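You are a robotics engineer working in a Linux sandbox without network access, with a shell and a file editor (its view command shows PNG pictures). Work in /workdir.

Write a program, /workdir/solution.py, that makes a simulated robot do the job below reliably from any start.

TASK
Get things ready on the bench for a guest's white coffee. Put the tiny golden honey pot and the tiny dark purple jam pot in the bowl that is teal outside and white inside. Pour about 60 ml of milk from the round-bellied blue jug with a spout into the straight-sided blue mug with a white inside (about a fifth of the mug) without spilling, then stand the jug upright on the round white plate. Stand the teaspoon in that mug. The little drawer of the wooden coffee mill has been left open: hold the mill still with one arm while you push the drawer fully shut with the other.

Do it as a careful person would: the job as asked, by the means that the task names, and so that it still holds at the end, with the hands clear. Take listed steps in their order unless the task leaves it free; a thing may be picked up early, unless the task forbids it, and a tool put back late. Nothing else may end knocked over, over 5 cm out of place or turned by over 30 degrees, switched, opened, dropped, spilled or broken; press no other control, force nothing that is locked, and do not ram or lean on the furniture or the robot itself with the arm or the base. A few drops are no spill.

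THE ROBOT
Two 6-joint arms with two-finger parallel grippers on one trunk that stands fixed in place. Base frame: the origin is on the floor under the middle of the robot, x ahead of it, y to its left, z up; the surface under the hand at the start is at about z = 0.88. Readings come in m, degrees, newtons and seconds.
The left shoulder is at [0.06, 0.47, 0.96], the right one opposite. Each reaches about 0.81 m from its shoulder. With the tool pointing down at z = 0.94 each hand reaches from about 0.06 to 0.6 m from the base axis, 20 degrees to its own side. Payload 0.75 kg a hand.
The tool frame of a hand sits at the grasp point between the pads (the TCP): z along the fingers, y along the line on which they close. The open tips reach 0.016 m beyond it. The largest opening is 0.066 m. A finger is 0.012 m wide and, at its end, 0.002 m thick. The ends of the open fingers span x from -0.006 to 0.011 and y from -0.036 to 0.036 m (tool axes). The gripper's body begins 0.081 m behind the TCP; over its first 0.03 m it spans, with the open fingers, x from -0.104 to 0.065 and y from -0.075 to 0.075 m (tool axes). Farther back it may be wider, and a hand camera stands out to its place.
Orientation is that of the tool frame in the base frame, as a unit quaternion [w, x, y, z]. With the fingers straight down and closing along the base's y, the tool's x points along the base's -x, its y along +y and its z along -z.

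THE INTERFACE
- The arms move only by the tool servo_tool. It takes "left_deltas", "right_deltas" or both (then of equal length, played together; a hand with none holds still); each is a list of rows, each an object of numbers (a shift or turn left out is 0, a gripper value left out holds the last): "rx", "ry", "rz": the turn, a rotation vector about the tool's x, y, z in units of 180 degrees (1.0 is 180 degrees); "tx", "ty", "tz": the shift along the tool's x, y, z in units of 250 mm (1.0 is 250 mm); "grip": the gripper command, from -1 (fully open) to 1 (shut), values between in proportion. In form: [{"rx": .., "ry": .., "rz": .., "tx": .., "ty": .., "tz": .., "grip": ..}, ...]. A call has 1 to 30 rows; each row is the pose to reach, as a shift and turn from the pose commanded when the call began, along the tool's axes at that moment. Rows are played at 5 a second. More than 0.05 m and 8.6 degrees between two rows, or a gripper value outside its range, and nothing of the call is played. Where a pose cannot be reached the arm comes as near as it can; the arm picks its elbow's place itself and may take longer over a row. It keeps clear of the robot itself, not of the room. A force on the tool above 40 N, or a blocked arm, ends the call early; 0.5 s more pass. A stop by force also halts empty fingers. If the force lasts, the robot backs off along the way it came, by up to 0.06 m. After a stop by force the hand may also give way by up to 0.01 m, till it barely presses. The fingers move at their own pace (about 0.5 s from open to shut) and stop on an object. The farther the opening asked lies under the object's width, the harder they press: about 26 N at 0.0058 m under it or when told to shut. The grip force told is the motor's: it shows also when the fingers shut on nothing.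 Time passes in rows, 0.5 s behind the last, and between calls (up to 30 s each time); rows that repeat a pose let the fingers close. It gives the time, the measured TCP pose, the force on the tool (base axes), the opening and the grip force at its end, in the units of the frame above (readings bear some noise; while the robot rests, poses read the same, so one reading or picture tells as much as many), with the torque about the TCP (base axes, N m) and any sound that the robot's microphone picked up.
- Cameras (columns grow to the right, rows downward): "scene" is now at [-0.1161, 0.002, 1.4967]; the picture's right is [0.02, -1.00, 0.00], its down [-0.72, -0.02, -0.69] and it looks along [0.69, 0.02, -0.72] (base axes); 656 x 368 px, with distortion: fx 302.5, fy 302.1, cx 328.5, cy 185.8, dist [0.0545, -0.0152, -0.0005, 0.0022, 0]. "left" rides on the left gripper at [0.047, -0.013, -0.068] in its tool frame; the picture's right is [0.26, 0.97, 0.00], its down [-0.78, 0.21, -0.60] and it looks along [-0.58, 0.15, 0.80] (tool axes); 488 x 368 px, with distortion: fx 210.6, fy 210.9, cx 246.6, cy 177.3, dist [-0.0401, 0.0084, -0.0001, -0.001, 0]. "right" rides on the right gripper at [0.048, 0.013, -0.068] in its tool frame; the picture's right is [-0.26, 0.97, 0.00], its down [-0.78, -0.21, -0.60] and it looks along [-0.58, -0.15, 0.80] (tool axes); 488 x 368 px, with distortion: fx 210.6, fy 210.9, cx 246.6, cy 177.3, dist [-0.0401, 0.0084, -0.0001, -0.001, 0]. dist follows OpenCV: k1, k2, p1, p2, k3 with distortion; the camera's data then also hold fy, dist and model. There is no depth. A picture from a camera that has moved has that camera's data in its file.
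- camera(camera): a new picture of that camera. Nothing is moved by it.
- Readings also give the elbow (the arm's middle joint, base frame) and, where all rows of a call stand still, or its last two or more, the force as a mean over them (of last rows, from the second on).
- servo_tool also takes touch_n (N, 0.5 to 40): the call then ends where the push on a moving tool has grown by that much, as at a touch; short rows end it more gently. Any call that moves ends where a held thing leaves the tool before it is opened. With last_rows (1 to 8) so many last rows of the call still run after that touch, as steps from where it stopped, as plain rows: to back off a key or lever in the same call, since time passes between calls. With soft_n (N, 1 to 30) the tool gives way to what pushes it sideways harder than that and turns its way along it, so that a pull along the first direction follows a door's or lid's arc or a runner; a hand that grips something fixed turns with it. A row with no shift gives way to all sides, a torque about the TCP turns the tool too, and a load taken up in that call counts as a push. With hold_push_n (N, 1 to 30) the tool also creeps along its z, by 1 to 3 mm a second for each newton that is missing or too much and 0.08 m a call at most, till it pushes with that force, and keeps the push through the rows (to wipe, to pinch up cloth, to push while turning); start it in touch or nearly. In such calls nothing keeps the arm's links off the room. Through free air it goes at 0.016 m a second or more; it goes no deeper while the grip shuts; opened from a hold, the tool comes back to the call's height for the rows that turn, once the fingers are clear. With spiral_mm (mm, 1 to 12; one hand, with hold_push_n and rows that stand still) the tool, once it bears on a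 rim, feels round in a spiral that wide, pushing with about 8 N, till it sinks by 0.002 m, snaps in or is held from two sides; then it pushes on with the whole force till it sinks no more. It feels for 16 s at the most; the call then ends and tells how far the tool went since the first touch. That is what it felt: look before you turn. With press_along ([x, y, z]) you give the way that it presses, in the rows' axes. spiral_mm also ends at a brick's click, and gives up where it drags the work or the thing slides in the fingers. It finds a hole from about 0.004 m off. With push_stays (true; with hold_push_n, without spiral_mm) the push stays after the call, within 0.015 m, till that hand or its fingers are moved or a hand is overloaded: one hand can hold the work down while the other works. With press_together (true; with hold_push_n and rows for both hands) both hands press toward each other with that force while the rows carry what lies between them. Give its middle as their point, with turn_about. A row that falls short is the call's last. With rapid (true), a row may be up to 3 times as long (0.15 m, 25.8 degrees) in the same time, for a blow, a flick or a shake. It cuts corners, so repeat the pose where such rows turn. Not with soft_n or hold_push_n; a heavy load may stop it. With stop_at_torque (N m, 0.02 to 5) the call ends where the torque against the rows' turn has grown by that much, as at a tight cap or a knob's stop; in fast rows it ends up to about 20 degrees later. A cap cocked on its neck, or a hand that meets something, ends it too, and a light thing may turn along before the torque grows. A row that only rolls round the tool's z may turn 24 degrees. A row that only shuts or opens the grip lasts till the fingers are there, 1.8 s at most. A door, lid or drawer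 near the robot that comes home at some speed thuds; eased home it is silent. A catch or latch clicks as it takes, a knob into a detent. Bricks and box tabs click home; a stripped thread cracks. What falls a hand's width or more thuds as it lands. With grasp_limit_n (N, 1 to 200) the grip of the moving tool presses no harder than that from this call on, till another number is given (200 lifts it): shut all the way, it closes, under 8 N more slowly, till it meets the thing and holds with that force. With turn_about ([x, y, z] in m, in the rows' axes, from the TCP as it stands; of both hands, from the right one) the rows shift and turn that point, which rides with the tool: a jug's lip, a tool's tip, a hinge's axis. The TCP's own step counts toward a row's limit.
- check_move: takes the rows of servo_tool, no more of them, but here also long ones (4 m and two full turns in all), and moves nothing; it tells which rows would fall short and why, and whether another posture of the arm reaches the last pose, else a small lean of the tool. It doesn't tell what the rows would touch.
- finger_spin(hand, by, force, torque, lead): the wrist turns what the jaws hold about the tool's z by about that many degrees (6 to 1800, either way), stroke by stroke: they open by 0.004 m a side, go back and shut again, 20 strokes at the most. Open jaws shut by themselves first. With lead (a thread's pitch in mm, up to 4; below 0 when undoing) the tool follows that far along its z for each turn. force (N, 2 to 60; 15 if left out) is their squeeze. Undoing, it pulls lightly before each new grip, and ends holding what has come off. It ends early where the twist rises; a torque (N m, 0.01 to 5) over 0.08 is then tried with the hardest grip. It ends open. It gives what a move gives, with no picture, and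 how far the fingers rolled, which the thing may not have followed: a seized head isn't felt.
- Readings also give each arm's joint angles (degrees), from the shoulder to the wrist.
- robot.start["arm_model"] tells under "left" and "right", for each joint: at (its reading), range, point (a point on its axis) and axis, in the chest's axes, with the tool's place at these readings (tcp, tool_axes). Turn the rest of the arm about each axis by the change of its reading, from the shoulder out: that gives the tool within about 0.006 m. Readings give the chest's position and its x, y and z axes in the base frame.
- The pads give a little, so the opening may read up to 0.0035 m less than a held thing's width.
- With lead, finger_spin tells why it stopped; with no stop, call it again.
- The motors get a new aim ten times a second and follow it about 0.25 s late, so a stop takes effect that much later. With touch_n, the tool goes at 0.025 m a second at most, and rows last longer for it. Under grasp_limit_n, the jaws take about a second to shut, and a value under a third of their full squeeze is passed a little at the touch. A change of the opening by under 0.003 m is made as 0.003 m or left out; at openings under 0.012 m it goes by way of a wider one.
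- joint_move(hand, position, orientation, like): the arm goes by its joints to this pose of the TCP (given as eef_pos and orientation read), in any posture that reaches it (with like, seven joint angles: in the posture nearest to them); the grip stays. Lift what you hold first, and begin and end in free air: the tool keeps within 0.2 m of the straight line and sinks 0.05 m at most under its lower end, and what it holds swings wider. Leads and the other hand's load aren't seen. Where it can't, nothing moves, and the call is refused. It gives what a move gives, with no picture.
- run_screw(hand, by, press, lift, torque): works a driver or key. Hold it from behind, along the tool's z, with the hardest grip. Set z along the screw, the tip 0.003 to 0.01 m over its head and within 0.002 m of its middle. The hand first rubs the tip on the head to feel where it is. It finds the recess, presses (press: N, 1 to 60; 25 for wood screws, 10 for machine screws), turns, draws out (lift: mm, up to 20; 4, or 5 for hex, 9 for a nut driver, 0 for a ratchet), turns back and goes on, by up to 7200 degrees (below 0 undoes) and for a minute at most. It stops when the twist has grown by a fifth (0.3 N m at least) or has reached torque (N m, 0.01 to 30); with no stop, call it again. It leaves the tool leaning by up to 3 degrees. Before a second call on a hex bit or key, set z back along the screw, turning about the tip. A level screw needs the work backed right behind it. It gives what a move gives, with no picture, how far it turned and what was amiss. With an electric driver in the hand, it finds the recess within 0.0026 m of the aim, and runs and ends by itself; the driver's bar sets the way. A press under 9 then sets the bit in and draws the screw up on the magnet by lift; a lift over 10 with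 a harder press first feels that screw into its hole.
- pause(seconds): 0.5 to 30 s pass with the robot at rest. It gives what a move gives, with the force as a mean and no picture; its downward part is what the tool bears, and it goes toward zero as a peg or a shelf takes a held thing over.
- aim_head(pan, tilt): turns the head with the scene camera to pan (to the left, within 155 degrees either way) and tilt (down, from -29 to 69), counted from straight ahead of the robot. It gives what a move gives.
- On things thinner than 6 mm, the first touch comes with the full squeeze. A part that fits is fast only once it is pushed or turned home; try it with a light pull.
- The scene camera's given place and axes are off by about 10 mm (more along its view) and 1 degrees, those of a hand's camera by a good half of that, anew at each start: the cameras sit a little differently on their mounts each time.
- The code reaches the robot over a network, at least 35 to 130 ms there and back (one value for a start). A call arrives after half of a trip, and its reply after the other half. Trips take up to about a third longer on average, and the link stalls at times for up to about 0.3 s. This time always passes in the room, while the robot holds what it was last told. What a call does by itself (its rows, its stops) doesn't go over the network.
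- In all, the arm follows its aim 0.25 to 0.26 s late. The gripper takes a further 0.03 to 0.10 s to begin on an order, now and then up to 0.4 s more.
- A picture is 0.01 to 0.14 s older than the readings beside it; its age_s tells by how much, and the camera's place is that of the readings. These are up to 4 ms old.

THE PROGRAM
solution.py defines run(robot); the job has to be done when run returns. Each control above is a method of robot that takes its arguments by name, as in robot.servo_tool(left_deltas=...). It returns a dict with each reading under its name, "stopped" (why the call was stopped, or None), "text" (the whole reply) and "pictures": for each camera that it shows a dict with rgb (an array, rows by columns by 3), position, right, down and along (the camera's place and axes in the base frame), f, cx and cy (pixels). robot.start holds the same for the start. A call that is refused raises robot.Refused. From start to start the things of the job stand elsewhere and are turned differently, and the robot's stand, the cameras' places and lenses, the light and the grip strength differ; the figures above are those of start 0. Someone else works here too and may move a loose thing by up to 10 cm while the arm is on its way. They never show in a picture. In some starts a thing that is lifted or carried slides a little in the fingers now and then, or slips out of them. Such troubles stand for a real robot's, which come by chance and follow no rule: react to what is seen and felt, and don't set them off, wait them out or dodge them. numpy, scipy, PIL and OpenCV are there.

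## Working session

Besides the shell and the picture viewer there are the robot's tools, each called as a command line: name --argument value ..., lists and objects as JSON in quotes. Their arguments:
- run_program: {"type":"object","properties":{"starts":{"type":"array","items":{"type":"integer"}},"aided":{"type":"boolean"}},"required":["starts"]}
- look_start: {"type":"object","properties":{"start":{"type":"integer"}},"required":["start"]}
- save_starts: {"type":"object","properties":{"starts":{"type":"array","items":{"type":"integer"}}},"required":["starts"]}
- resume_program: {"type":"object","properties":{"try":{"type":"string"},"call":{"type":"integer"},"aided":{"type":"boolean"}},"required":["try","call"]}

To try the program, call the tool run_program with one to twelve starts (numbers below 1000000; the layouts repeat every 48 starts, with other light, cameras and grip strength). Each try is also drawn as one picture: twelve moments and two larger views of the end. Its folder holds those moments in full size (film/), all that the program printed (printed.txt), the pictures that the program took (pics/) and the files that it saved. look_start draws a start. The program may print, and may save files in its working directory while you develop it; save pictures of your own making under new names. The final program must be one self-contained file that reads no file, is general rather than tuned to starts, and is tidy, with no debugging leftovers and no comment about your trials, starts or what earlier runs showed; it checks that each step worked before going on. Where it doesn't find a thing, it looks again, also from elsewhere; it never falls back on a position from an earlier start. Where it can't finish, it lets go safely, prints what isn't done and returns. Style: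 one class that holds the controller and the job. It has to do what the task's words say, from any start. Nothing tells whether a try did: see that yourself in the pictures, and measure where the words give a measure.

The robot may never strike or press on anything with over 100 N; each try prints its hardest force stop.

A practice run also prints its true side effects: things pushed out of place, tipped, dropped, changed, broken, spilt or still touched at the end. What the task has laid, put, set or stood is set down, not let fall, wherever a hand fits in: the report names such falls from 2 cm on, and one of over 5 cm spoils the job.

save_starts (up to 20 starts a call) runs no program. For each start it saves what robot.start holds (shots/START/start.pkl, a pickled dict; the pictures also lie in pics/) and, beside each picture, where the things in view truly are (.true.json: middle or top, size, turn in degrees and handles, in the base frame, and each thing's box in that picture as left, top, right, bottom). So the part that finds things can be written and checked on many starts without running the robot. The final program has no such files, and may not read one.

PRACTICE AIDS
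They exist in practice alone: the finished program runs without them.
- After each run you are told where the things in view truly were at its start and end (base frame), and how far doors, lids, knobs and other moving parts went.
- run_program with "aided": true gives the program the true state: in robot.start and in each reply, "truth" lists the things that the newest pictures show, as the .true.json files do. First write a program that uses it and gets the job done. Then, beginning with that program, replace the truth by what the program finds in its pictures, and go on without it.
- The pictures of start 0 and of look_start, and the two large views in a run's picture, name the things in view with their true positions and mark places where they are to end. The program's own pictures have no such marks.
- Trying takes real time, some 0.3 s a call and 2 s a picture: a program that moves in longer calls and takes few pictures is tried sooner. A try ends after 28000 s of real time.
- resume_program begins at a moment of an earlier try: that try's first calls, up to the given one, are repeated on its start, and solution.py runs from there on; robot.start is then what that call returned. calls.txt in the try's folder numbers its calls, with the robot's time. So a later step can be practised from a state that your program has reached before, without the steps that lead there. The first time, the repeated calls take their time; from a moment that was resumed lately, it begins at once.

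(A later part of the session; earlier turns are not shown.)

run_program --starts '[222,223,224,225,226,227,228,229,230,231,232,233]'

```text
start 222: the program ran to its end; ended at 251 s after 212 calls; force stops 0; side effects: none; picture: runs/044_start222/film.png
truly, at the start (base frame, m): small honey pot middle [0.306, 0.186, 0.9], turned -9.0 degrees; bowl top [0.415, 0.305, 0.887], turned -173.0 degrees; small jam pot middle [0.46, 0.137, 0.9], turned -69.0 degrees; milk jug middle [0.381, 0.012, 0.93], turned -47.0 degrees; blue mug middle [0.422, -0.161, 0.924], turned -164.0 degrees; plate top [0.41, -0.36, 0.885], turned 0.0 degrees; coffee mill middle [0.591, -0.016, 0.978], turned -103.0 degrees; coffee mill drawer middle [0.522, 0.0, 0.921], slid to 0.06 (shut 0.0, open 0.075); teaspoon middle [0.32, -0.2, 0.887], turned -90.0 degrees; coffee mill crank middle [0.578, -0.075, 1.101], turned to 0.0 degrees (shut 0.0, open 360.0); teal breakfast bowl middle [0.415, 0.305, 0.911], turned -173.0 degrees; plate middle [0.41, -0.36, 0.891], turned 0.0 degrees; orange half middle [0.581, 0.188, 0.912], turned 8.0 degrees; lettuce leaf middle [0.577, -0.178, 0.894], turned -92.0 degrees; orange half middle [0.579, 0.271, 0.912], turned -67.0 degrees; lettuce leaf middle [0.578, -0.27, 0.894], turned -89.0 degrees
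truly, at the end (base frame, m): small honey pot middle [0.429, 0.318, 0.907], turned 9.0 degrees; bowl top [0.414, 0.305, 0.887], turned -173.0 degrees; small jam pot middle [0.398, 0.291, 0.91], turned -27.0 degrees; milk jug middle [0.429, -0.365, 0.935], turned -15.0 degrees; blue mug middle [0.422, -0.161, 0.924], turned -164.0 degrees; plate top [0.41, -0.36, 0.885], turned 0.0 degrees; coffee mill middle [0.589, -0.015, 0.978], turned -105.0 degrees; coffee mill drawer middle [0.579, -0.012, 0.921], slid to 0.0 (shut 0.0, open 0.075); teaspoon middle [0.419, -0.172, 0.953], turned 39.0 degrees; mug top [0.44, -0.156, 0.886], turned -164.0 degrees; teal breakfast bowl middle [0.414, 0.305, 0.911], turned -173.0 degrees; plate middle [0.41, -0.36, 0.891], turned 0.0 degrees; orange half middle [0.58, 0.353, 0.912], turned 58.0 degrees; lettuce leaf middle [0.579, -0.363, 0.893], turned -90.0 degrees; orange half middle [0.579, 0.271, 0.912], turned -67.0 degrees; lettuce leaf middle [0.578, -0.27, 0.894], turned -89.0 degrees
truly, parts that move: coffee mill drawer slides from 0 (shut) to 75 (open) mm: 60 at the start, -0 to 60.1 on the way, 0 at the end; coffee mill crank turns from 0 (shut) to 360 (open) degrees: 0 at the start, 0 to 0.1 on the way, 0.1 at the end
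At 13 s: the honey is not where it was.
The mug holds about 56 ml of milk.
All done.

start 223: the program ran to its end; ended at 255 s after 216 calls; force stops 0; side effects: none; picture: runs/044_start223/film.png
truly, at the start (base frame, m): small honey pot middle [0.326, 0.152, 0.9], turned 54.0 degrees; bowl top [0.34, 0.378, 0.887], turned 93.0 degrees; small jam pot middle [0.44, 0.201, 0.9], turned 157.0 degrees; milk jug middle [0.271, 0.035, 0.93], turned 80.0 degrees; blue mug middle [0.397, -0.105, 0.924], turned -23.0 degrees; plate top [0.34, -0.372, 0.885], turned -169.0 degrees; coffee mill middle [0.531, 0.062, 0.978], turned -94.0 degrees; coffee mill drawer middle [0.46, 0.067, 0.921], slid to 0.06 (shut 0.0, open 0.075); teaspoon middle [0.27, -0.15, 0.887], turned -90.0 degrees; mug top [0.38, -0.098, 0.886], turned -23.0 degrees; coffee mill crank middle [0.527, 0.002, 1.101], turned to 0.0 degrees (shut 0.0, open 360.0); lettuce leaf middle [0.527, -0.128, 0.894], turned -92.0 degrees; teal breakfast bowl middle [0.34, 0.378, 0.911], turned 93.0 degrees; plate middle [0.34, -0.372, 0.891], turned -169.0 degrees; lettuce leaf middle [0.528, -0.22, 0.894], turned -89.0 degrees; orange half middle [0.531, 0.238, 0.912], turned 8.0 degrees
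truly, at the end (base frame, m): small honey pot middle [0.34, 0.398, 0.908], turned 53.0 degrees; bowl top [0.34, 0.378, 0.887], turned 93.0 degrees; small jam pot middle [0.342, 0.356, 0.91], turned -173.0 degrees; milk jug middle [0.331, -0.358, 0.935], turned 122.0 degrees; blue mug middle [0.397, -0.105, 0.924], turned -23.0 degrees; plate top [0.34, -0.372, 0.885], turned -169.0 degrees; coffee mill middle [0.531, 0.065, 0.978], turned -92.0 degrees; coffee mill drawer middle [0.521, 0.065, 0.921], slid to 0.0 (shut 0.0, open 0.075); teaspoon middle [0.372, -0.12, 0.951], turned 68.0 degrees; mug top [0.38, -0.098, 0.886], turned -23.0 degrees; teal breakfast bowl middle [0.34, 0.378, 0.911], turned 93.0 degrees; plate middle [0.34, -0.372, 0.891], turned -169.0 degrees; orange half middle [0.529, 0.321, 0.912], turned -67.0 degrees; orange half middle [0.53, 0.403, 0.912], turned 58.0 degrees; lettuce leaf middle [0.529, -0.313, 0.893], turned -90.0 degrees; orange half middle [0.531, 0.238, 0.912], turned 8.0 degrees
truly, parts that move: coffee mill drawer slides from 0 (shut) to 75 (open) mm: 60 at the start, -0 to 60.3 on the way, 0 at the end; coffee mill crank turns from 0 (shut) to 360 (open) degrees: 0 at the start, -0.6 to 0 on the way, -0.5 at the end
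At 13 s: the honey is not where it was.
The mug holds about 56 ml of milk.
All done.

start 224: the program ran to its end; ended at 223 s after 181 calls; force stops 0; side effects: none; picture: runs/044_start224/film.png
truly, at the start (base frame, m): small honey pot middle [0.347, 0.198, 0.9], turned 117.0 degrees; bowl top [0.362, 0.406, 0.887], turned 163.0 degrees; small jam pot middle [0.417, 0.177, 0.9], turned -20.0 degrees; milk jug middle [0.311, 0.078, 0.93], turned -99.0 degrees; blue mug middle [0.411, -0.13, 0.924], turned 180.0 degrees; plate top [0.384, -0.426, 0.885], turned 95.0 degrees; coffee mill middle [0.561, 0.062, 0.978], turned -92.0 degrees; coffee mill drawer middle [0.49, 0.065, 0.921], slid to 0.06 (shut 0.0, open 0.075); teaspoon middle [0.314, -0.12, 0.887], turned 82.0 degrees; coffee mill crank middle [0.559, 0.002, 1.101], turned to 0.0 degrees (shut 0.0, open 360.0); teal breakfast bowl middle [0.362, 0.406, 0.911], turned 163.0 degrees; lettuce leaf middle [0.577, -0.128, 0.894], turned -92.0 degrees; orange half middle [0.581, 0.238, 0.912], turned 8.0 degrees; lettuce leaf middle [0.578, -0.22, 0.894], turned -89.0 degrees; plate middle [0.384, -0.426, 0.891], turned 95.0 degrees
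truly, at the end (base frame, m): small honey pot middle [0.342, 0.405, 0.908], turned 176.0 degrees; bowl top [0.362, 0.406, 0.887], turned 163.0 degrees; small jam pot middle [0.382, 0.408, 0.908], turned -21.0 degrees; milk jug middle [0.399, -0.431, 0.935], turned -29.0 degrees; blue mug middle [0.411, -0.13, 0.924], turned 180.0 degrees; plate top [0.384, -0.426, 0.885], turned 95.0 degrees; coffee mill middle [0.563, 0.061, 0.978], turned -90.0 degrees; coffee mill drawer middle [0.552, 0.061, 0.921], slid to 0.0 (shut 0.0, open 0.075); teaspoon middle [0.435, -0.155, 0.951], turned 99.0 degrees; mug top [0.43, -0.13, 0.886], turned 180.0 degrees; teal breakfast bowl middle [0.362, 0.406, 0.911], turned 163.0 degrees; plate middle [0.384, -0.426, 0.891], turned 95.0 degrees; orange half middle [0.579, 0.321, 0.912], turned -67.0 degrees; orange half middle [0.58, 0.403, 0.912], turned 58.0 degrees; lettuce leaf middle [0.579, -0.313, 0.893], turned -90.0 degrees; orange half middle [0.581, 0.238, 0.912], turned 8.0 degrees
truly, parts that move: coffee mill drawer slides from 0 (shut) to 75 (open) mm: 60 at the start, -0 to 60 on the way, 0 at the end; coffee mill crank turns from 0 (shut) to 360 (open) degrees: 0 at the start, 0 to 0 on the way, 0 at the end
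The mug holds about 57 ml of milk.
All done.

start 225: the program ran to its end; ended at 177 s after 178 calls; force stops 0; side effects: milk jug tipped; spilled 99 ml or g; something was spilt; picture: runs/044_start225/film.png
truly, at the start (base frame, m): small honey pot middle [0.336, 0.117, 0.9], turned -51.0 degrees; bowl top [0.371, 0.293, 0.887], turned -92.0 degrees; small jam pot middle [0.421, 0.158, 0.9], turned -61.0 degrees; milk jug middle [0.315, -0.057, 0.93], turned -167.0 degrees; blue mug middle [0.423, -0.186, 0.924], turned -13.0 degrees; plate top [0.41, -0.36, 0.885], turned 0.0 degrees; coffee mill middle [0.5, 0.01, 0.978], turned -90.0 degrees; coffee mill drawer middle [0.429, 0.01, 0.921], slid to 0.06 (shut 0.0, open 0.075); teaspoon middle [0.32, -0.2, 0.887], turned -90.0 degrees; coffee mill crank middle [0.5, -0.05, 1.101], turned to 0.0 degrees (shut 0.0, open 360.0); teal breakfast bowl middle [0.371, 0.293, 0.911], turned -92.0 degrees; egg middle [0.579, 0.502, 0.91], turned 161.0 degrees; plate middle [0.41, -0.36, 0.891], turned 0.0 degrees; egg middle [0.594, 0.544, 0.91], turned 95.0 degrees; orange half middle [0.58, 0.353, 0.912], turned 58.0 degrees; egg middle [0.595, 0.585, 0.91], turned 57.0 degrees
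truly, at the end (base frame, m): small honey pot middle [0.371, 0.313, 0.908], turned -19.0 degrees; bowl top [0.37, 0.292, 0.887], turned -91.0 degrees; small jam pot middle [0.371, 0.271, 0.91], turned -31.0 degrees; milk jug middle [0.442, -0.363, 0.941], turned 133.0 degrees; blue mug middle [0.423, -0.186, 0.924], turned -13.0 degrees; plate top [0.41, -0.36, 0.885], turned 0.0 degrees; coffee mill middle [0.502, 0.011, 0.978], turned -87.0 degrees; coffee mill drawer middle [0.492, 0.011, 0.921], slid to -0.0 (shut 0.0, open 0.075); teaspoon middle [0.32, -0.2, 0.887], turned -90.0 degrees; mug top [0.405, -0.182, 0.886], turned -13.0 degrees; teal breakfast bowl middle [0.37, 0.292, 0.911], turned -91.0 degrees; plate middle [0.41, -0.36, 0.891], turned 0.0 degrees; coffee mill crank middle [0.506, -0.049, 1.101], turned to -0.1 degrees (shut 0.0, open 360.0); orange half middle [0.58, 0.353, 0.912], turned 58.0 degrees; orange half middle [0.579, 0.271, 0.912], turned -67.0 degrees; lettuce leaf middle [0.579, -0.363, 0.893], turned -90.0 degrees
truly, parts that move: coffee mill drawer slides from 0 (shut) to 75 (open) mm: 60 at the start, -0 to 60 on the way, -0 at the end; coffee mill crank turns from 0 (shut) to 360 (open) degrees: 0 at the start, -0.1 to 0 on the way, -0.1 at the end
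At 90 s: the jug has swung down in the fingers.
At 96 s: no hand has room to move the jug.
At 96 s: no hand has room to move the jug.
At 96 s: no hand has room to move the spoon.
Not done: pour the milk; stand the jug on the plate; stand the teaspoon in the mug.

start 226: the program ran to its end; ended at 278 s after 227 calls; force stops 0; side effects: none; picture: runs/044_start226/film.png
truly, at the start (base frame, m): small honey pot middle [0.365, 0.298, 0.9], turned -118.0 degrees; bowl top [0.386, 0.442, 0.887], turned -90.0 degrees; small jam pot middle [0.379, 0.139, 0.9], turned -87.0 degrees; milk jug middle [0.282, 0.028, 0.93], turned -148.0 degrees; blue mug middle [0.366, -0.12, 0.924], turned -1.0 degrees; plate top [0.36, -0.31, 0.885], turned 0.0 degrees; coffee mill middle [0.509, 0.068, 0.978], turned -99.0 degrees; coffee mill drawer middle [0.44, 0.08, 0.921], slid to 0.0595 (shut 0.0, open 0.075); teaspoon middle [0.27, -0.15, 0.887], turned -90.0 degrees; mug top [0.347, -0.12, 0.886], turned -1.0 degrees; coffee mill crank middle [0.499, 0.009, 1.101], turned to 0.0 degrees (shut 0.0, open 360.0); orange half middle [0.531, 0.238, 0.912], turned 8.0 degrees; plate middle [0.36, -0.31, 0.891], turned 0.0 degrees; orange half middle [0.529, 0.321, 0.912], turned -67.0 degrees; teal breakfast bowl middle [0.386, 0.442, 0.911], turned -90.0 degrees; lettuce leaf middle [0.527, -0.128, 0.894], turned -92.0 degrees
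truly, at the end (base frame, m): small honey pot middle [0.4, 0.429, 0.908], turned -105.0 degrees; bowl top [0.386, 0.442, 0.887], turned -91.0 degrees; small jam pot middle [0.372, 0.457, 0.909], turned 111.0 degrees; milk jug middle [0.348, -0.299, 0.935], turned 136.0 degrees; blue mug middle [0.366, -0.12, 0.924], turned -1.0 degrees; plate top [0.36, -0.31, 0.885], turned 0.0 degrees; coffee mill middle [0.511, 0.073, 0.978], turned -94.0 degrees; coffee mill drawer middle [0.501, 0.074, 0.921], slid to 0.0 (shut 0.0, open 0.075); teaspoon middle [0.323, -0.121, 0.952], turned -4.0 degrees; plate middle [0.36, -0.31, 0.891], turned 0.0 degrees; teal breakfast bowl middle [0.386, 0.442, 0.911], turned -91.0 degrees; orange half middle [0.529, 0.321, 0.912], turned -67.0 degrees; orange half middle [0.53, 0.403, 0.912], turned 58.0 degrees; lettuce leaf middle [0.529, -0.313, 0.893], turned -90.0 degrees; orange half middle [0.531, 0.238, 0.912], turned 8.0 degrees; lettuce leaf middle [0.528, -0.22, 0.894], turned -89.0 degrees
truly, parts that move: coffee mill drawer slides from 0 (shut) to 75 (open) mm: 59.5 at the start, -0 to 59.5 on the way, 0 at the end; coffee mill crank turns from 0 (shut) to 360 (open) degrees: 0 at the start, 0 to 1 on the way, 1 at the end
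The mug holds about 57 ml of milk.
All done.

start 227: the program ran to its end; ended at 236 s after 199 calls; force stops 0; side effects: none; picture: runs/044_start227/film.png
truly, at the start (base frame, m): small honey pot middle [0.288, 0.202, 0.9], turned -91.0 degrees; bowl top [0.408, 0.495, 0.887], turned 79.0 degrees; small jam pot middle [0.398, 0.285, 0.9], turned -171.0 degrees; milk jug middle [0.316, 0.061, 0.93], turned -96.0 degrees; blue mug middle [0.436, -0.124, 0.924], turned 62.0 degrees; plate top [0.394, -0.38, 0.885], turned -85.0 degrees; coffee mill middle [0.548, 0.113, 0.978], turned -117.0 degrees; coffee mill drawer middle [0.485, 0.145, 0.921], slid to 0.06 (shut 0.0, open 0.075); teaspoon middle [0.32, -0.1, 0.887], turned -90.0 degrees; mug top [0.427, -0.14, 0.886], turned 62.0 degrees; coffee mill crank middle [0.521, 0.059, 1.101], turned to 0.0 degrees (shut 0.0, open 360.0); plate middle [0.394, -0.38, 0.891], turned -85.0 degrees; orange half middle [0.581, 0.288, 0.912], turned 8.0 degrees; teal breakfast bowl middle [0.408, 0.495, 0.911], turned 79.0 degrees; orange half middle [0.579, 0.371, 0.912], turned -67.0 degrees; lettuce leaf middle [0.579, -0.263, 0.893], turned -90.0 degrees
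truly, at the end (base frame, m): small honey pot middle [0.395, 0.509, 0.908], turned -15.0 degrees; bowl top [0.408, 0.495, 0.887], turned 79.0 degrees; small jam pot middle [0.424, 0.481, 0.91], turned -156.0 degrees; milk jug middle [0.419, -0.389, 0.935], turned -32.0 degrees; blue mug middle [0.436, -0.124, 0.924], turned 62.0 degrees; plate top [0.394, -0.38, 0.885], turned -85.0 degrees; coffee mill middle [0.547, 0.113, 0.978], turned -117.0 degrees; coffee mill drawer middle [0.537, 0.118, 0.921], slid to -0.0 (shut 0.0, open 0.075); teaspoon middle [0.452, -0.136, 0.951], turned -164.0 degrees; mug top [0.427, -0.14, 0.886], turned 62.0 degrees; plate middle [0.394, -0.38, 0.891], turned -85.0 degrees; teal breakfast bowl middle [0.408, 0.495, 0.911], turned 79.0 degrees; coffee mill crank middle [0.52, 0.059, 1.101], turned to -1.0 degrees (shut 0.0, open 360.0); orange half middle [0.579, 0.371, 0.912], turned -67.0 degrees; orange half middle [0.581, 0.288, 0.912], turned 8.0 degrees; orange half middle [0.58, 0.453, 0.912], turned 58.0 degrees
truly, parts that move: coffee mill drawer slides from 0 (shut) to 75 (open) mm: 60 at the start, -0 to 60.4 on the way, -0 at the end; coffee mill crank turns from 0 (shut) to 360 (open) degrees: 0 at the start, -1 to 0.7 on the way, -1 at the end
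The mug holds about 59 ml of milk.
All done.

start 228: the program ran to its end; ended at 306 s after 231 calls; force stops 0; side effects: none; picture: runs/044_start228/film.png
truly, at the start (base frame, m): small honey pot middle [0.408, 0.088, 0.9], turned -71.0 degrees; bowl top [0.492, 0.313, 0.887], turned 88.0 degrees; small jam pot middle [0.498, 0.172, 0.9], turned 101.0 degrees; milk jug middle [0.428, -0.02, 0.93], turned 0.0 degrees; blue mug middle [0.461, -0.13, 0.924], turned 180.0 degrees; plate top [0.416, -0.392, 0.885], turned -94.0 degrees; coffee mill middle [0.55, 0.06, 0.978], turned -90.0 degrees; coffee mill drawer middle [0.479, 0.06, 0.921], slid to 0.06 (shut 0.0, open 0.075); teaspoon middle [0.37, -0.15, 0.887], turned -90.0 degrees; coffee mill crank middle [0.55, 0.0, 1.101], turned to 0.0 degrees (shut 0.0, open 360.0); teal breakfast bowl middle [0.492, 0.313, 0.911], turned 88.0 degrees; plate middle [0.416, -0.392, 0.891], turned -94.0 degrees
truly, at the end (base frame, m): small honey pot middle [0.511, 0.313, 0.908], turned -43.0 degrees; bowl top [0.492, 0.313, 0.887], turned 87.0 degrees; small jam pot middle [0.471, 0.315, 0.909], turned 42.0 degrees; milk jug middle [0.428, -0.403, 0.935], turned -29.0 degrees; blue mug middle [0.461, -0.13, 0.924], turned 180.0 degrees; plate top [0.416, -0.392, 0.885], turned -94.0 degrees; coffee mill middle [0.551, 0.06, 0.978], turned -89.0 degrees; coffee mill drawer middle [0.54, 0.059, 0.921], slid to 0.0 (shut 0.0, open 0.075); teaspoon middle [0.454, -0.129, 0.952], turned -9.0 degrees; mug top [0.48, -0.13, 0.886], turned 180.0 degrees; plate middle [0.416, -0.392, 0.891], turned -94.0 degrees; teal breakfast bowl middle [0.492, 0.313, 0.911], turned 87.0 degrees; orange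 half middle [0.629, 0.321, 0.912], turned -67.0 degrees; orange half middle [0.63, 0.403, 0.912], turned 58.0 degrees; lettuce leaf middle [0.629, -0.313, 0.893], turned -90.0 degrees
truly, parts that move: coffee mill drawer slides from 0 (shut) to 75 (open) mm: 60 at the start, -0 to 60 on the way, 0 at the end; coffee mill crank turns from 0 (shut) to 360 (open) degrees: 0 at the start, 0 to 0 on the way, 0 at the end
The mug holds about 57 ml of milk.
All done.

start 229: the program ran to its end; ended at 258 s after 237 calls; force stops 0; side effects: none; picture: runs/044_start229/film.png
truly, at the start (base frame, m): small honey pot middle [0.462, 0.137, 0.9], turned 35.0 degrees; bowl top [0.332, 0.402, 0.887], turned 99.0 degrees; small jam pot middle [0.467, 0.228, 0.9], turned -75.0 degrees; milk jug middle [0.321, 0.067, 0.93], turned 137.0 degrees; blue mug middle [0.406, -0.096, 0.924], turned 2.0 degrees; plate top [0.41, -0.26, 0.885], turned 0.0 degrees; coffee mill middle [0.637, 0.122, 0.978], turned -110.0 degrees; coffee mill drawer middle [0.57, 0.146, 0.921], slid to 0.06 (shut 0.0, open 0.075); teaspoon middle [0.32, -0.1, 0.887], turned -90.0 degrees; mug top [0.387, -0.097, 0.886], turned 2.0 degrees; coffee mill crank middle [0.616, 0.065, 1.101], turned to 0.0 degrees (shut 0.0, open 360.0); teal breakfast bowl middle [0.332, 0.402, 0.911], turned 99.0 degrees; plate middle [0.41, -0.26, 0.891], turned 0.0 degrees; orange half middle [0.581, 0.288, 0.912], turned 8.0 degrees; orange half middle [0.579, 0.371, 0.912], turned -67.0 degrees; lettuce leaf middle [0.579, -0.263, 0.893], turned -90.0 degrees
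truly, at the end (base frame, m): small honey pot middle [0.328, 0.383, 0.908], turned 97.0 degrees; bowl top [0.332, 0.402, 0.887], turned 99.0 degrees; small jam pot middle [0.337, 0.422, 0.908], turned -82.0 degrees; milk jug middle [0.4, -0.248, 0.935], turned 137.0 degrees; blue mug middle [0.406, -0.096, 0.924], turned 2.0 degrees; plate top [0.41, -0.26, 0.885], turned 0.0 degrees; coffee mill middle [0.639, 0.122, 0.978], turned -111.0 degrees; coffee mill drawer middle [0.629, 0.126, 0.921], slid to 0.0 (shut 0.0, open 0.075); teaspoon middle [0.364, -0.089, 0.952], turned -22.0 degrees; mug top [0.387, -0.097, 0.886], turned 2.0 degrees; teal breakfast bowl middle [0.332, 0.402, 0.911], turned 99.0 degrees; plate middle [0.41, -0.26, 0.891], turned 0.0 degrees; orange half middle [0.579, 0.371, 0.912], turned -67.0 degrees; orange half middle [0.581, 0.288, 0.912], turned 8.0 degrees; orange half middle [0.58, 0.453, 0.912], turned 58.0 degrees; lettuce leaf middle [0.579, -0.263, 0.893], turned -90.0 degrees
truly, parts that move: coffee mill drawer slides from 0 (shut) to 75 (open) mm: 60 at the start, -0 to 60 on the way, 0 at the end; coffee mill crank turns from 0 (shut) to 360 (open) degrees: 0 at the start, 0 to 0 on the way, -0 at the end
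The mug holds about 61 ml of milk.
All done.

start 230: the program ran to its end; ended at 126 s after 128 calls; force stops 0; side effects: none; picture: runs/044_start230/film.png
truly, at the start (base frame, m): small honey pot middle [0.372, 0.237, 0.9], turned 100.0 degrees; bowl top [0.459, 0.448, 0.887], turned -128.0 degrees; small jam pot middle [0.491, 0.173, 0.9], turned 163.0 degrees; milk jug middle [0.372, 0.065, 0.93], turned -18.0 degrees; blue mug middle [0.461, -0.13, 0.924], turned 180.0 degrees; plate top [0.424, -0.353, 0.885], turned 175.0 degrees; coffee mill middle [0.55, 0.06, 0.978], turned -90.0 degrees; coffee mill drawer middle [0.479, 0.06, 0.921], slid to 0.06 (shut 0.0, open 0.075); teaspoon middle [0.37, -0.15, 0.887], turned -90.0 degrees; coffee mill crank middle [0.55, 0.0, 1.101], turned to 0.0 degrees (shut 0.0, open 360.0); plate middle [0.424, -0.353, 0.891], turned 175.0 degrees
truly, at the end (base frame, m): small honey pot middle [0.48, 0.449, 0.908], turned 150.0 degrees; bowl top [0.46, 0.448, 0.887], turned -128.0 degrees; small jam pot middle [0.438, 0.448, 0.909], turned 101.0 degrees; milk jug middle [0.372, 0.065, 0.93], turned -18.0 degrees; blue mug middle [0.461, -0.13, 0.924], turned 180.0 degrees; plate top [0.424, -0.353, 0.885], turned 175.0 degrees; coffee mill middle [0.55, 0.06, 0.978], turned -90.0 degrees; coffee mill drawer middle [0.479, 0.06, 0.921], slid to 0.06 (shut 0.0, open 0.075); teaspoon middle [0.505, -0.141, 0.951], turned 176.0 degrees; mug top [0.48, -0.13, 0.886], turned 180.0 degrees; plate middle [0.424, -0.353, 0.891], turned 175.0 degrees; teal breakfast bowl middle [0.46, 0.448, 0.911], turned -128.0 degrees; orange half middle [0.629, 0.321, 0.912], turned -67.0 degrees
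truly, parts that move: coffee mill drawer slides from 0 (shut) to 75 (open) mm: 60 at the start, 60 to 60 on the way, 60 at the end; coffee mill crank turns from 0 (shut) to 360 (open) degrees: 0 at the start, 0 to 0 on the way, 0 at the end
At 12 s: the honey is not where it was.
At 69 s: the handles of the jug and the drawer are hooked into each other.
At 69 s: the handles of the jug and the drawer are hooked into each other.
At 122 s: the handles of the jug and the drawer are hooked into each other.
Not done: pour the milk; stand the jug on the plate; shut the mill's drawer.

start 231: the program ran to its end; ended at 257 s after 213 calls; force stops 0; side effects: none; picture: runs/044_start231/film.png
truly, at the start (base frame, m): small honey pot middle [0.319, 0.234, 0.9], turned 109.0 degrees; bowl top [0.314, 0.413, 0.887], turned 127.0 degrees; small jam pot middle [0.41, 0.19, 0.9], turned 10.0 degrees; milk jug middle [0.328, -0.02, 0.93], turned 0.0 degrees; blue mug middle [0.384, -0.154, 0.924], turned 101.0 degrees; plate top [0.34, -0.349, 0.885], turned 92.0 degrees; coffee mill middle [0.45, 0.06, 0.978], turned -90.0 degrees; coffee mill drawer middle [0.379, 0.06, 0.921], slid to 0.06 (shut 0.0, open 0.075); teaspoon middle [0.27, -0.15, 0.887], turned -90.0 degrees; mug top [0.387, -0.172, 0.886], turned 101.0 degrees; coffee mill crank middle [0.45, 0.0, 1.101], turned to 0.0 degrees (shut 0.0, open 360.0); plate middle [0.34, -0.349, 0.891], turned 92.0 degrees; lettuce leaf middle [0.527, -0.128, 0.894], turned -92.0 degrees; teal breakfast bowl middle [0.314, 0.413, 0.911], turned 127.0 degrees; orange half middle [0.531, 0.238, 0.912], turned 8.0 degrees; lettuce leaf middle [0.528, -0.22, 0.894], turned -89.0 degrees
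truly, at the end (base frame, m): small honey pot middle [0.293, 0.413, 0.908], turned 168.0 degrees; bowl top [0.314, 0.413, 0.887], turned 127.0 degrees; small jam pot middle [0.333, 0.413, 0.908], turned 42.0 degrees; milk jug middle [0.354, -0.339, 0.935], turned 31.0 degrees; blue mug middle [0.384, -0.154, 0.924], turned 101.0 degrees; coffee mill middle [0.449, 0.061, 0.978], turned -90.0 degrees; coffee mill drawer middle [0.438, 0.061, 0.921], slid to 0.0 (shut 0.0, open 0.075); teaspoon middle [0.365, -0.159, 0.951], turned -43.0 degrees; mug top [0.387, -0.172, 0.886], turned 101.0 degrees; teal breakfast bowl middle [0.314, 0.413, 0.911], turned 127.0 degrees; plate middle [0.34, -0.349, 0.891], turned 92.0 degrees; orange half middle [0.529, 0.321, 0.912], turned -67.0 degrees; orange half middle [0.53, 0.403, 0.912], turned 58.0 degrees; lettuce leaf middle [0.529, -0.313, 0.893], turned -90.0 degrees; orange half middle [0.531, 0.238, 0.912], turned 8.0 degrees; lettuce leaf middle [0.528, -0.22, 0.894], turned -89.0 degrees
truly, parts that move: coffee mill drawer slides from 0 (shut) to 75 (open) mm: 60 at the start, -0 to 60.2 on the way, 0 at the end; coffee mill crank turns from 0 (shut) to 360 (open) degrees: 0 at the start, 0 to 0.5 on the way, 0.5 at the end
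The mug holds about 57 ml of milk.
All done.

start 232: the program ran to its end; ended at 274 s after 213 calls; force stops 0; side effects: none; picture: runs/044_start232/film.png
truly, at the start (base frame, m): small honey pot middle [0.295, 0.097, 0.9], turned 59.0 degrees; bowl top [0.337, 0.414, 0.887], turned -139.0 degrees; small jam pot middle [0.369, 0.236, 0.9], turned 50.0 degrees; milk jug middle [0.328, -0.02, 0.93], turned 0.0 degrees; blue mug middle [0.374, -0.113, 0.924], turned -177.0 degrees; plate top [0.341, -0.382, 0.885], turned 11.0 degrees; coffee mill middle [0.45, 0.06, 0.978], turned -90.0 degrees; coffee mill drawer middle [0.379, 0.06, 0.921], slid to 0.06 (shut 0.0, open 0.075); teaspoon middle [0.27, -0.15, 0.887], turned -90.0 degrees; coffee mill crank middle [0.45, 0.0, 1.101], turned to 0.0 degrees (shut 0.0, open 360.0); lettuce leaf middle [0.527, -0.128, 0.894], turned -92.0 degrees; orange half middle [0.531, 0.238, 0.912], turned 8.0 degrees; lettuce leaf middle [0.528, -0.22, 0.894], turned -89.0 degrees; plate middle [0.341, -0.382, 0.891], turned 11.0 degrees; teal breakfast bowl middle [0.337, 0.414, 0.911], turned -139.0 degrees; tray of washed lettuce middle [0.565, -0.22, 0.892], turned -90.0 degrees
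truly, at the end (base frame, m): small honey pot middle [0.352, 0.426, 0.908], turned 134.0 degrees; bowl top [0.337, 0.414, 0.887], turned -139.0 degrees; small jam pot middle [0.321, 0.401, 0.908], turned 62.0 degrees; milk jug middle [0.336, -0.367, 0.935], turned 106.0 degrees; blue mug middle [0.374, -0.113, 0.924], turned -176.0 degrees; plate top [0.341, -0.382, 0.885], turned 11.0 degrees; coffee mill middle [0.446, 0.059, 0.978], turned -94.0 degrees; coffee mill drawer middle [0.435, 0.059, 0.921], slid to 0.0 (shut 0.0, open 0.075); teaspoon middle [0.38, -0.134, 0.952], turned 50.0 degrees; mug top [0.393, -0.112, 0.886], turned -176.0 degrees; teal breakfast bowl middle [0.337, 0.414, 0.911], turned -139.0 degrees; plate middle [0.341, -0.382, 0.891], turned 11.0 degrees; orange half middle [0.529, 0.321, 0.912], turned -67.0 degrees; orange half middle [0.53, 0.403, 0.912], turned 58.0 degrees; lettuce leaf middle [0.529, -0.313, 0.893], turned -90.0 degrees; orange half middle [0.531, 0.238, 0.912], turned 8.0 degrees
truly, parts that move: coffee mill drawer slides from 0 (shut) to 75 (open) mm: 60 at the start, -0 to 60.1 on the way, 0 at the end; coffee mill crank turns from 0 (shut) to 360 (open) degrees: 0 at the start, 0 to 0.5 on the way, 0.5 at the end
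The mug holds about 57 ml of milk.
All done.

start 233: the program ran to its end; ended at 281 s after 223 calls; force stops 0; side effects: none; picture: runs/044_start233/film.png
truly, at the start (base frame, m): small honey pot middle [0.288, 0.154, 0.9], turned 109.0 degrees; bowl top [0.358, 0.412, 0.887], turned -31.0 degrees; small jam pot middle [0.452, 0.248, 0.9], turned -34.0 degrees; milk jug middle [0.348, 0.047, 0.93], turned 98.0 degrees; blue mug middle [0.436, -0.085, 0.924], turned -169.0 degrees; plate top [0.41, -0.26, 0.885], turned 0.0 degrees; coffee mill middle [0.538, 0.095, 0.978], turned -69.0 degrees; coffee mill drawer middle [0.472, 0.07, 0.921], slid to 0.06 (shut 0.0, open 0.075); teaspoon middle [0.32, -0.1, 0.887], turned -90.0 degrees; coffee mill crank middle [0.559, 0.039, 1.101], turned to 0.0 degrees (shut 0.0, open 360.0); plate middle [0.41, -0.26, 0.891], turned 0.0 degrees; teal breakfast bowl middle [0.358, 0.412, 0.911], turned -31.0 degrees; lettuce leaf middle [0.579, -0.263, 0.893], turned -90.0 degrees; orange half middle [0.581, 0.288, 0.912], turned 8.0 degrees
truly, at the end (base frame, m): small honey pot middle [0.346, 0.427, 0.908], turned 157.0 degrees; bowl top [0.358, 0.412, 0.887], turned -31.0 degrees; small jam pot middle [0.373, 0.395, 0.91], turned 16.0 degrees; milk jug middle [0.42, -0.274, 0.935], turned -59.0 degrees; blue mug middle [0.436, -0.085, 0.924], turned -169.0 degrees; plate top [0.41, -0.26, 0.885], turned 0.0 degrees; coffee mill middle [0.541, 0.104, 0.978], turned -60.0 degrees; coffee mill drawer middle [0.531, 0.098, 0.921], slid to 0.0007 (shut 0.0, open 0.075); teaspoon middle [0.441, -0.101, 0.952], turned 41.0 degrees; mug top [0.454, -0.081, 0.886], turned -169.0 degrees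; teal breakfast bowl middle [0.358, 0.412, 0.911], turned -31.0 degrees; plate middle [0.41, -0.26, 0.891], turned 0.0 degrees; orange half middle [0.579, 0.371, 0.912], turned -67.0 degrees; orange half middle [0.581, 0.288, 0.912], turned 8.0 degrees; orange half middle [0.58, 0.453, 0.912], turned 58.0 degrees; lettuce leaf middle [0.579, -0.263, 0.893], turned -90.0 degrees
truly, parts that move: coffee mill drawer slides from 0 (shut) to 75 (open) mm: 60 at the start, 0.7 to 60 on the way, 0.7 at the end; coffee mill crank turns from 0 (shut) to 360 (open) degrees: 0 at the start, 0 to 0.1 on the way, 0.1 at the end
At 39 s: the jam is not where it was.
The mug holds about 56 ml of milk.
All done.
```

```bash
cd /workdir; cd runs/044_start225; sed -n '/pour the milk/,/stand the jug/p' log.txt | grep -v settle | cut -c1-190 | head -60; ls ov_04* ov_03[5-9]* | tr '\n' ' '
```

```text
 t=55.0 STEP pour the milk
  [31] t=55.0 cpu=7 scene bowl:0.48 jug:0.89 mill:0.88 mug:0.95 plate:0.87 spoon:0.88 
      #53 servo l n=8 t=57.6 p=[0.2666, 0.3495, 1.1736] w=0.054 g=0.0 F=[1.2, -2.3, -9.2] q=[19, -30, 98, 14, 96, -42] 
      #54 servo l n=1 t=58.6 p=[0.2663, 0.35, 1.1746] w=0.0659 g=0.1 F=[1.2, 0.1, -9.9] q=[19, -30, 98, 14, 96, -42] 
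 t=58.6 prospects [0.0113 0.0131 0.0117]
 t=58.6 handle grasps [0.0109 0.0128 0.0115]
      #55 servo r n=19 t=63.1 p=[0.2641, -0.0658, 1.0073] w=0.03 g=0.1 F=[-5.0, -16.4, -4.2] q=[71, 11, 89, -19, 70, -112] 
  [32] t=63.1 cpu=7 right jug:0.97 spoon:0.88 
      #57 servo r n=1 t=64.2 p=[0.2592, -0.0671, 1.006] w=0.03 g=0.0 F=[6.2, 18.4, 4.7] q=[71, 10, 90, -19, 68, -113] 
      #58 servo r n=3 t=65.4 p=[0.2706, -0.065, 0.9734] w=0.03 g=0.1 F=[0.0, 3.9, 7.3] q=[70, 12, 94, -20, 62, -112] 
      #59 servo r n=1 t=66.2 p=[0.2711, -0.0646, 0.9743] w=0.03 g=0.1 F=[-4.2, -15.7, -4.7] q=[70, 12, 94, -20, 63, -112] 
  [33] t=66.2 cpu=7 right jug:0.97 spoon:0.91 
      #61 servo r n=2 t=67.6 p=[0.279, -0.0625, 0.9479] w=0.03 g=0.1 F=[-0.4, 3.2, 7.2] q=[69, 14, 95, -20, 58, -112] 
      #62 servo r n=1 t=68.4 p=[0.2824, -0.0631, 0.9451] w=0.03 g=0.0 F=[0.6, 1.0, 5.9] q=[68, 15, 95, -20, 58, -112] 
      #63 servo r n=1 t=69.5 p=[0.281, -0.0626, 0.9499] w=0.03 g=0.0 F=[1.8, 3.3, -7.6] q=[69, 14, 95, -20, 59, -111] 
      #64 servo r n=1 t=70.2 p=[0.2793, -0.0619, 0.9468] w=0.03 g=0.1 F=[-0.3, 3.2, 6.4] q=[69, 14, 96, -20, 58, -111] 
  [34] t=70.2 cpu=7 right jug:0.93 spoon:0.98 
      #66 servo r n=1 t=71.4 p=[0.2794, -0.062, 0.9455] w=0.0061 g=29.9 F=[0.5, 6.2, 11.1] q=[69, 15, 96, -20, 58, -111] 
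 t=71.4 gripped jug 0.0061 29.9
      #67 servo r n=3 t=72.7 p=[0.279, -0.0631, 0.967] w=0.0061 g=29.3 F=[-0.2, -0.1, -12.8] q=[69, 14, 93, -19, 62, -113] 
  [35] t=72.7 cpu=7 right jug:0.99 spoon:0.95 
 t=72.7 pour plan 0.0059 [160.   8.] [ 0.405 -0.085  1.106]
      #69 servo r n=14 t=76.6 p=[0.3026, -0.1571, 1.051] w=0.0109 g=29.5 F=[15.1, 15.4, 3.6] q=[45, 7, 84, 14, 90, -120] 
  [36] t=76.6 cpu=8 right drawer:1.00 
      #71 servo r n=14 t=80.4 p=[0.3904, -0.3512, 1.0445] w=0.0109 g=30.5 F=[0.6, 1.4, 5.6] q=[27, -13, 110, -14, 66, -132] 
  [37] t=80.4 cpu=8 right drawer:0.78 mill:1.00 mug:0.97 plate:0.93 
      #73 servo r n=1 t=81.4 p=[0.3923, -0.3537, 1.0515] w=0.0109 g=30.3 F=[1.4, 1.7, -12.8] q=[27, -13, 109, -14, 66, -132] 
      #74 servo r n=3 t=82.7 p=[0.3904, -0.3556, 1.0145] w=0.0109 g=30.3 F=[0.1, -0.2, 4.8] q=[27, -12, 115, -16, 60, -129] 
      #75 servo r n=1 t=83.5 p=[0.3898, -0.3518, 1.0096] w=0.0109 g=30.2 F=[-3.2, -1.0, 1.9] q=[27, -12, 116, -14, 59, -130] 
      #76 servo r n=1 t=84.4 p=[0.3912, -0.3521, 1.011] w=0.0109 g=30.5 F=[1.6, 0.0, -11.7] q=[27, -12, 115, -15, 59, -130] 
  [38] t=84.4 cpu=8 right mug:0.96 plate:0.98 GONE jug
      #78 servo r n=1 t=85.4 p=[0.3912, -0.3514, 1.0154] w=0.0109 g=29.9 F=[14.8, 6.7, 0.0] q=[27, -12, 115, -15, 59, -130] 
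      #79 servo r n=1 t=86.2 p=[0.3902, -0.3528, 1.0131] w=0.0109 g=30.3 F=[2.5, -1.3, 3.3] q=[27, -12, 115, -16, 60, -129] 
      #80 servo r n=3 t=87.5 p=[0.393, -0.3511, 1.0032] w=0.0107 g=29.7 F=[4.0, 4.6, 14.2] q=[27, -12, 117, -16, 56, -129] 
 t=87.5 set down jug [4.7 3.  7.8] [-0.02 -0.    1.  ]
      #81 servo r n=1 t=88.5 p=[0.3909, -0.3522, 0.9987] w=0.0298 g=0.0 F=[0.8, 1.3, 6.9] q=[27, -12, 118, -16, 56, -129] 
      #82 servo r n=7 t=90.5 p=[0.3624, -0.3493, 1.0644] w=0.0298 g=0.0 F=[2.3, -1.5, -9.8] q=[31, -18, 112, -16, 70, -129] 
 t=90.5 TROUBLE the jug has swung down in the fingers
      #83 servo r n=17 t=94.5 p=[0.2687, -0.3641, 1.1717] w=0.0298 g=0.0 F=[3.6, 2.6, -5.6] q=[15, -30, 98, 14, 97, -41] 
      #84 servo r n=1 t=95.5 p=[0.2679, -0.3637, 1.1727] w=0.0657 g=0.0 F=[3.1, 2.6, -5.2] q=[15, -30, 98, 14, 97, -41] 
  [39] t=95.5 cpu=8 scene bowl:0.59 mill:0.89 mug:0.85 plate:0.73 spoon:0.49 
  [40] t=95.5 cpu=9 scene  GONE jug
  [41] t=95.5 cpu=9 left bowl:0.77 drawer:0.90 mill:0.88 mug:0.82 
  [42] t=95.5 cpu=9 right bowl:0.97 drawer:0.90 mill:0.81 mug:0.91 spoon:0.88 
  [43] t=95.5 cpu=9 scene  
  [44] t=95.5 cpu=9 left bowl:0.76 drawer:0.90 mill:0.88 mug:0.82 
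  [45] t=95.5 cpu=9 right bowl:0.97 drawer:0.90 mill:0.81 mug:0.89 spoon:0.88 
  [46] t=95.5 cpu=10 scene mill:0.89 
  [47] t=95.5 cpu=10 left drawer:0.95 mill:0.87 
  [48] t=95.5 cpu=10 right drawer:0.95 mill:0.81 
  places plate=[ 410. -357.]/0 bowl=[369. 298.]/0 mug=[ 405. -179.]/-13 jug=[159. 629.]/-67 mill=[500.  15.]/-90 drawer=[441.  14.]/-90 honey=[369. 318.]/30 jam=[369. 273.]/29 spoon=[ 319. -
 t=95.5 prospects [0.0113 0.0131 0.0117]
 t=95.5 choose jug left -0.9875 [-0.09  0.   -1.  ] [-1.   -0.    0.09]
 t=95.5 TROUBLE no hand has room to move the jug
  [49] t=95.5 cpu=10 scene bowl:0.62 mill:0.89 mug:0.89 plate:0.73 spoon:0.53 GONE jug
  [50] t=95.5 cpu=10 scene  GONE jug
  [51] t=95.5 cpu=11 left bowl:0.79 drawer:0.95 mill:0.86 mug:0.82 
  [52] t=95.5 cpu=11 right bowl:0.85 drawer:1.00 mill:0.91 mug:0.90 spoon:0.88 
  [53] t=95.5 cpu=11 scene  
  [54] t=95.5 cpu=11 left bowl:0.77 drawer:0.95 mill:0.86 mug:0.81 
ov_035_right.jpg ov_036_right.jpg ov_037_right.jpg ov_038_right.jpg ov_039_scene.jpg ov_040_scene.jpg ov_041_left.jpg ov_042_right.jpg ov_043_scene.jpg ov_044_left.jpg ov_045_right.jpg ov_046_scene.jpg ov_047_left.jpg ov_048_right.jpg ov_049_scene.jpg 
```

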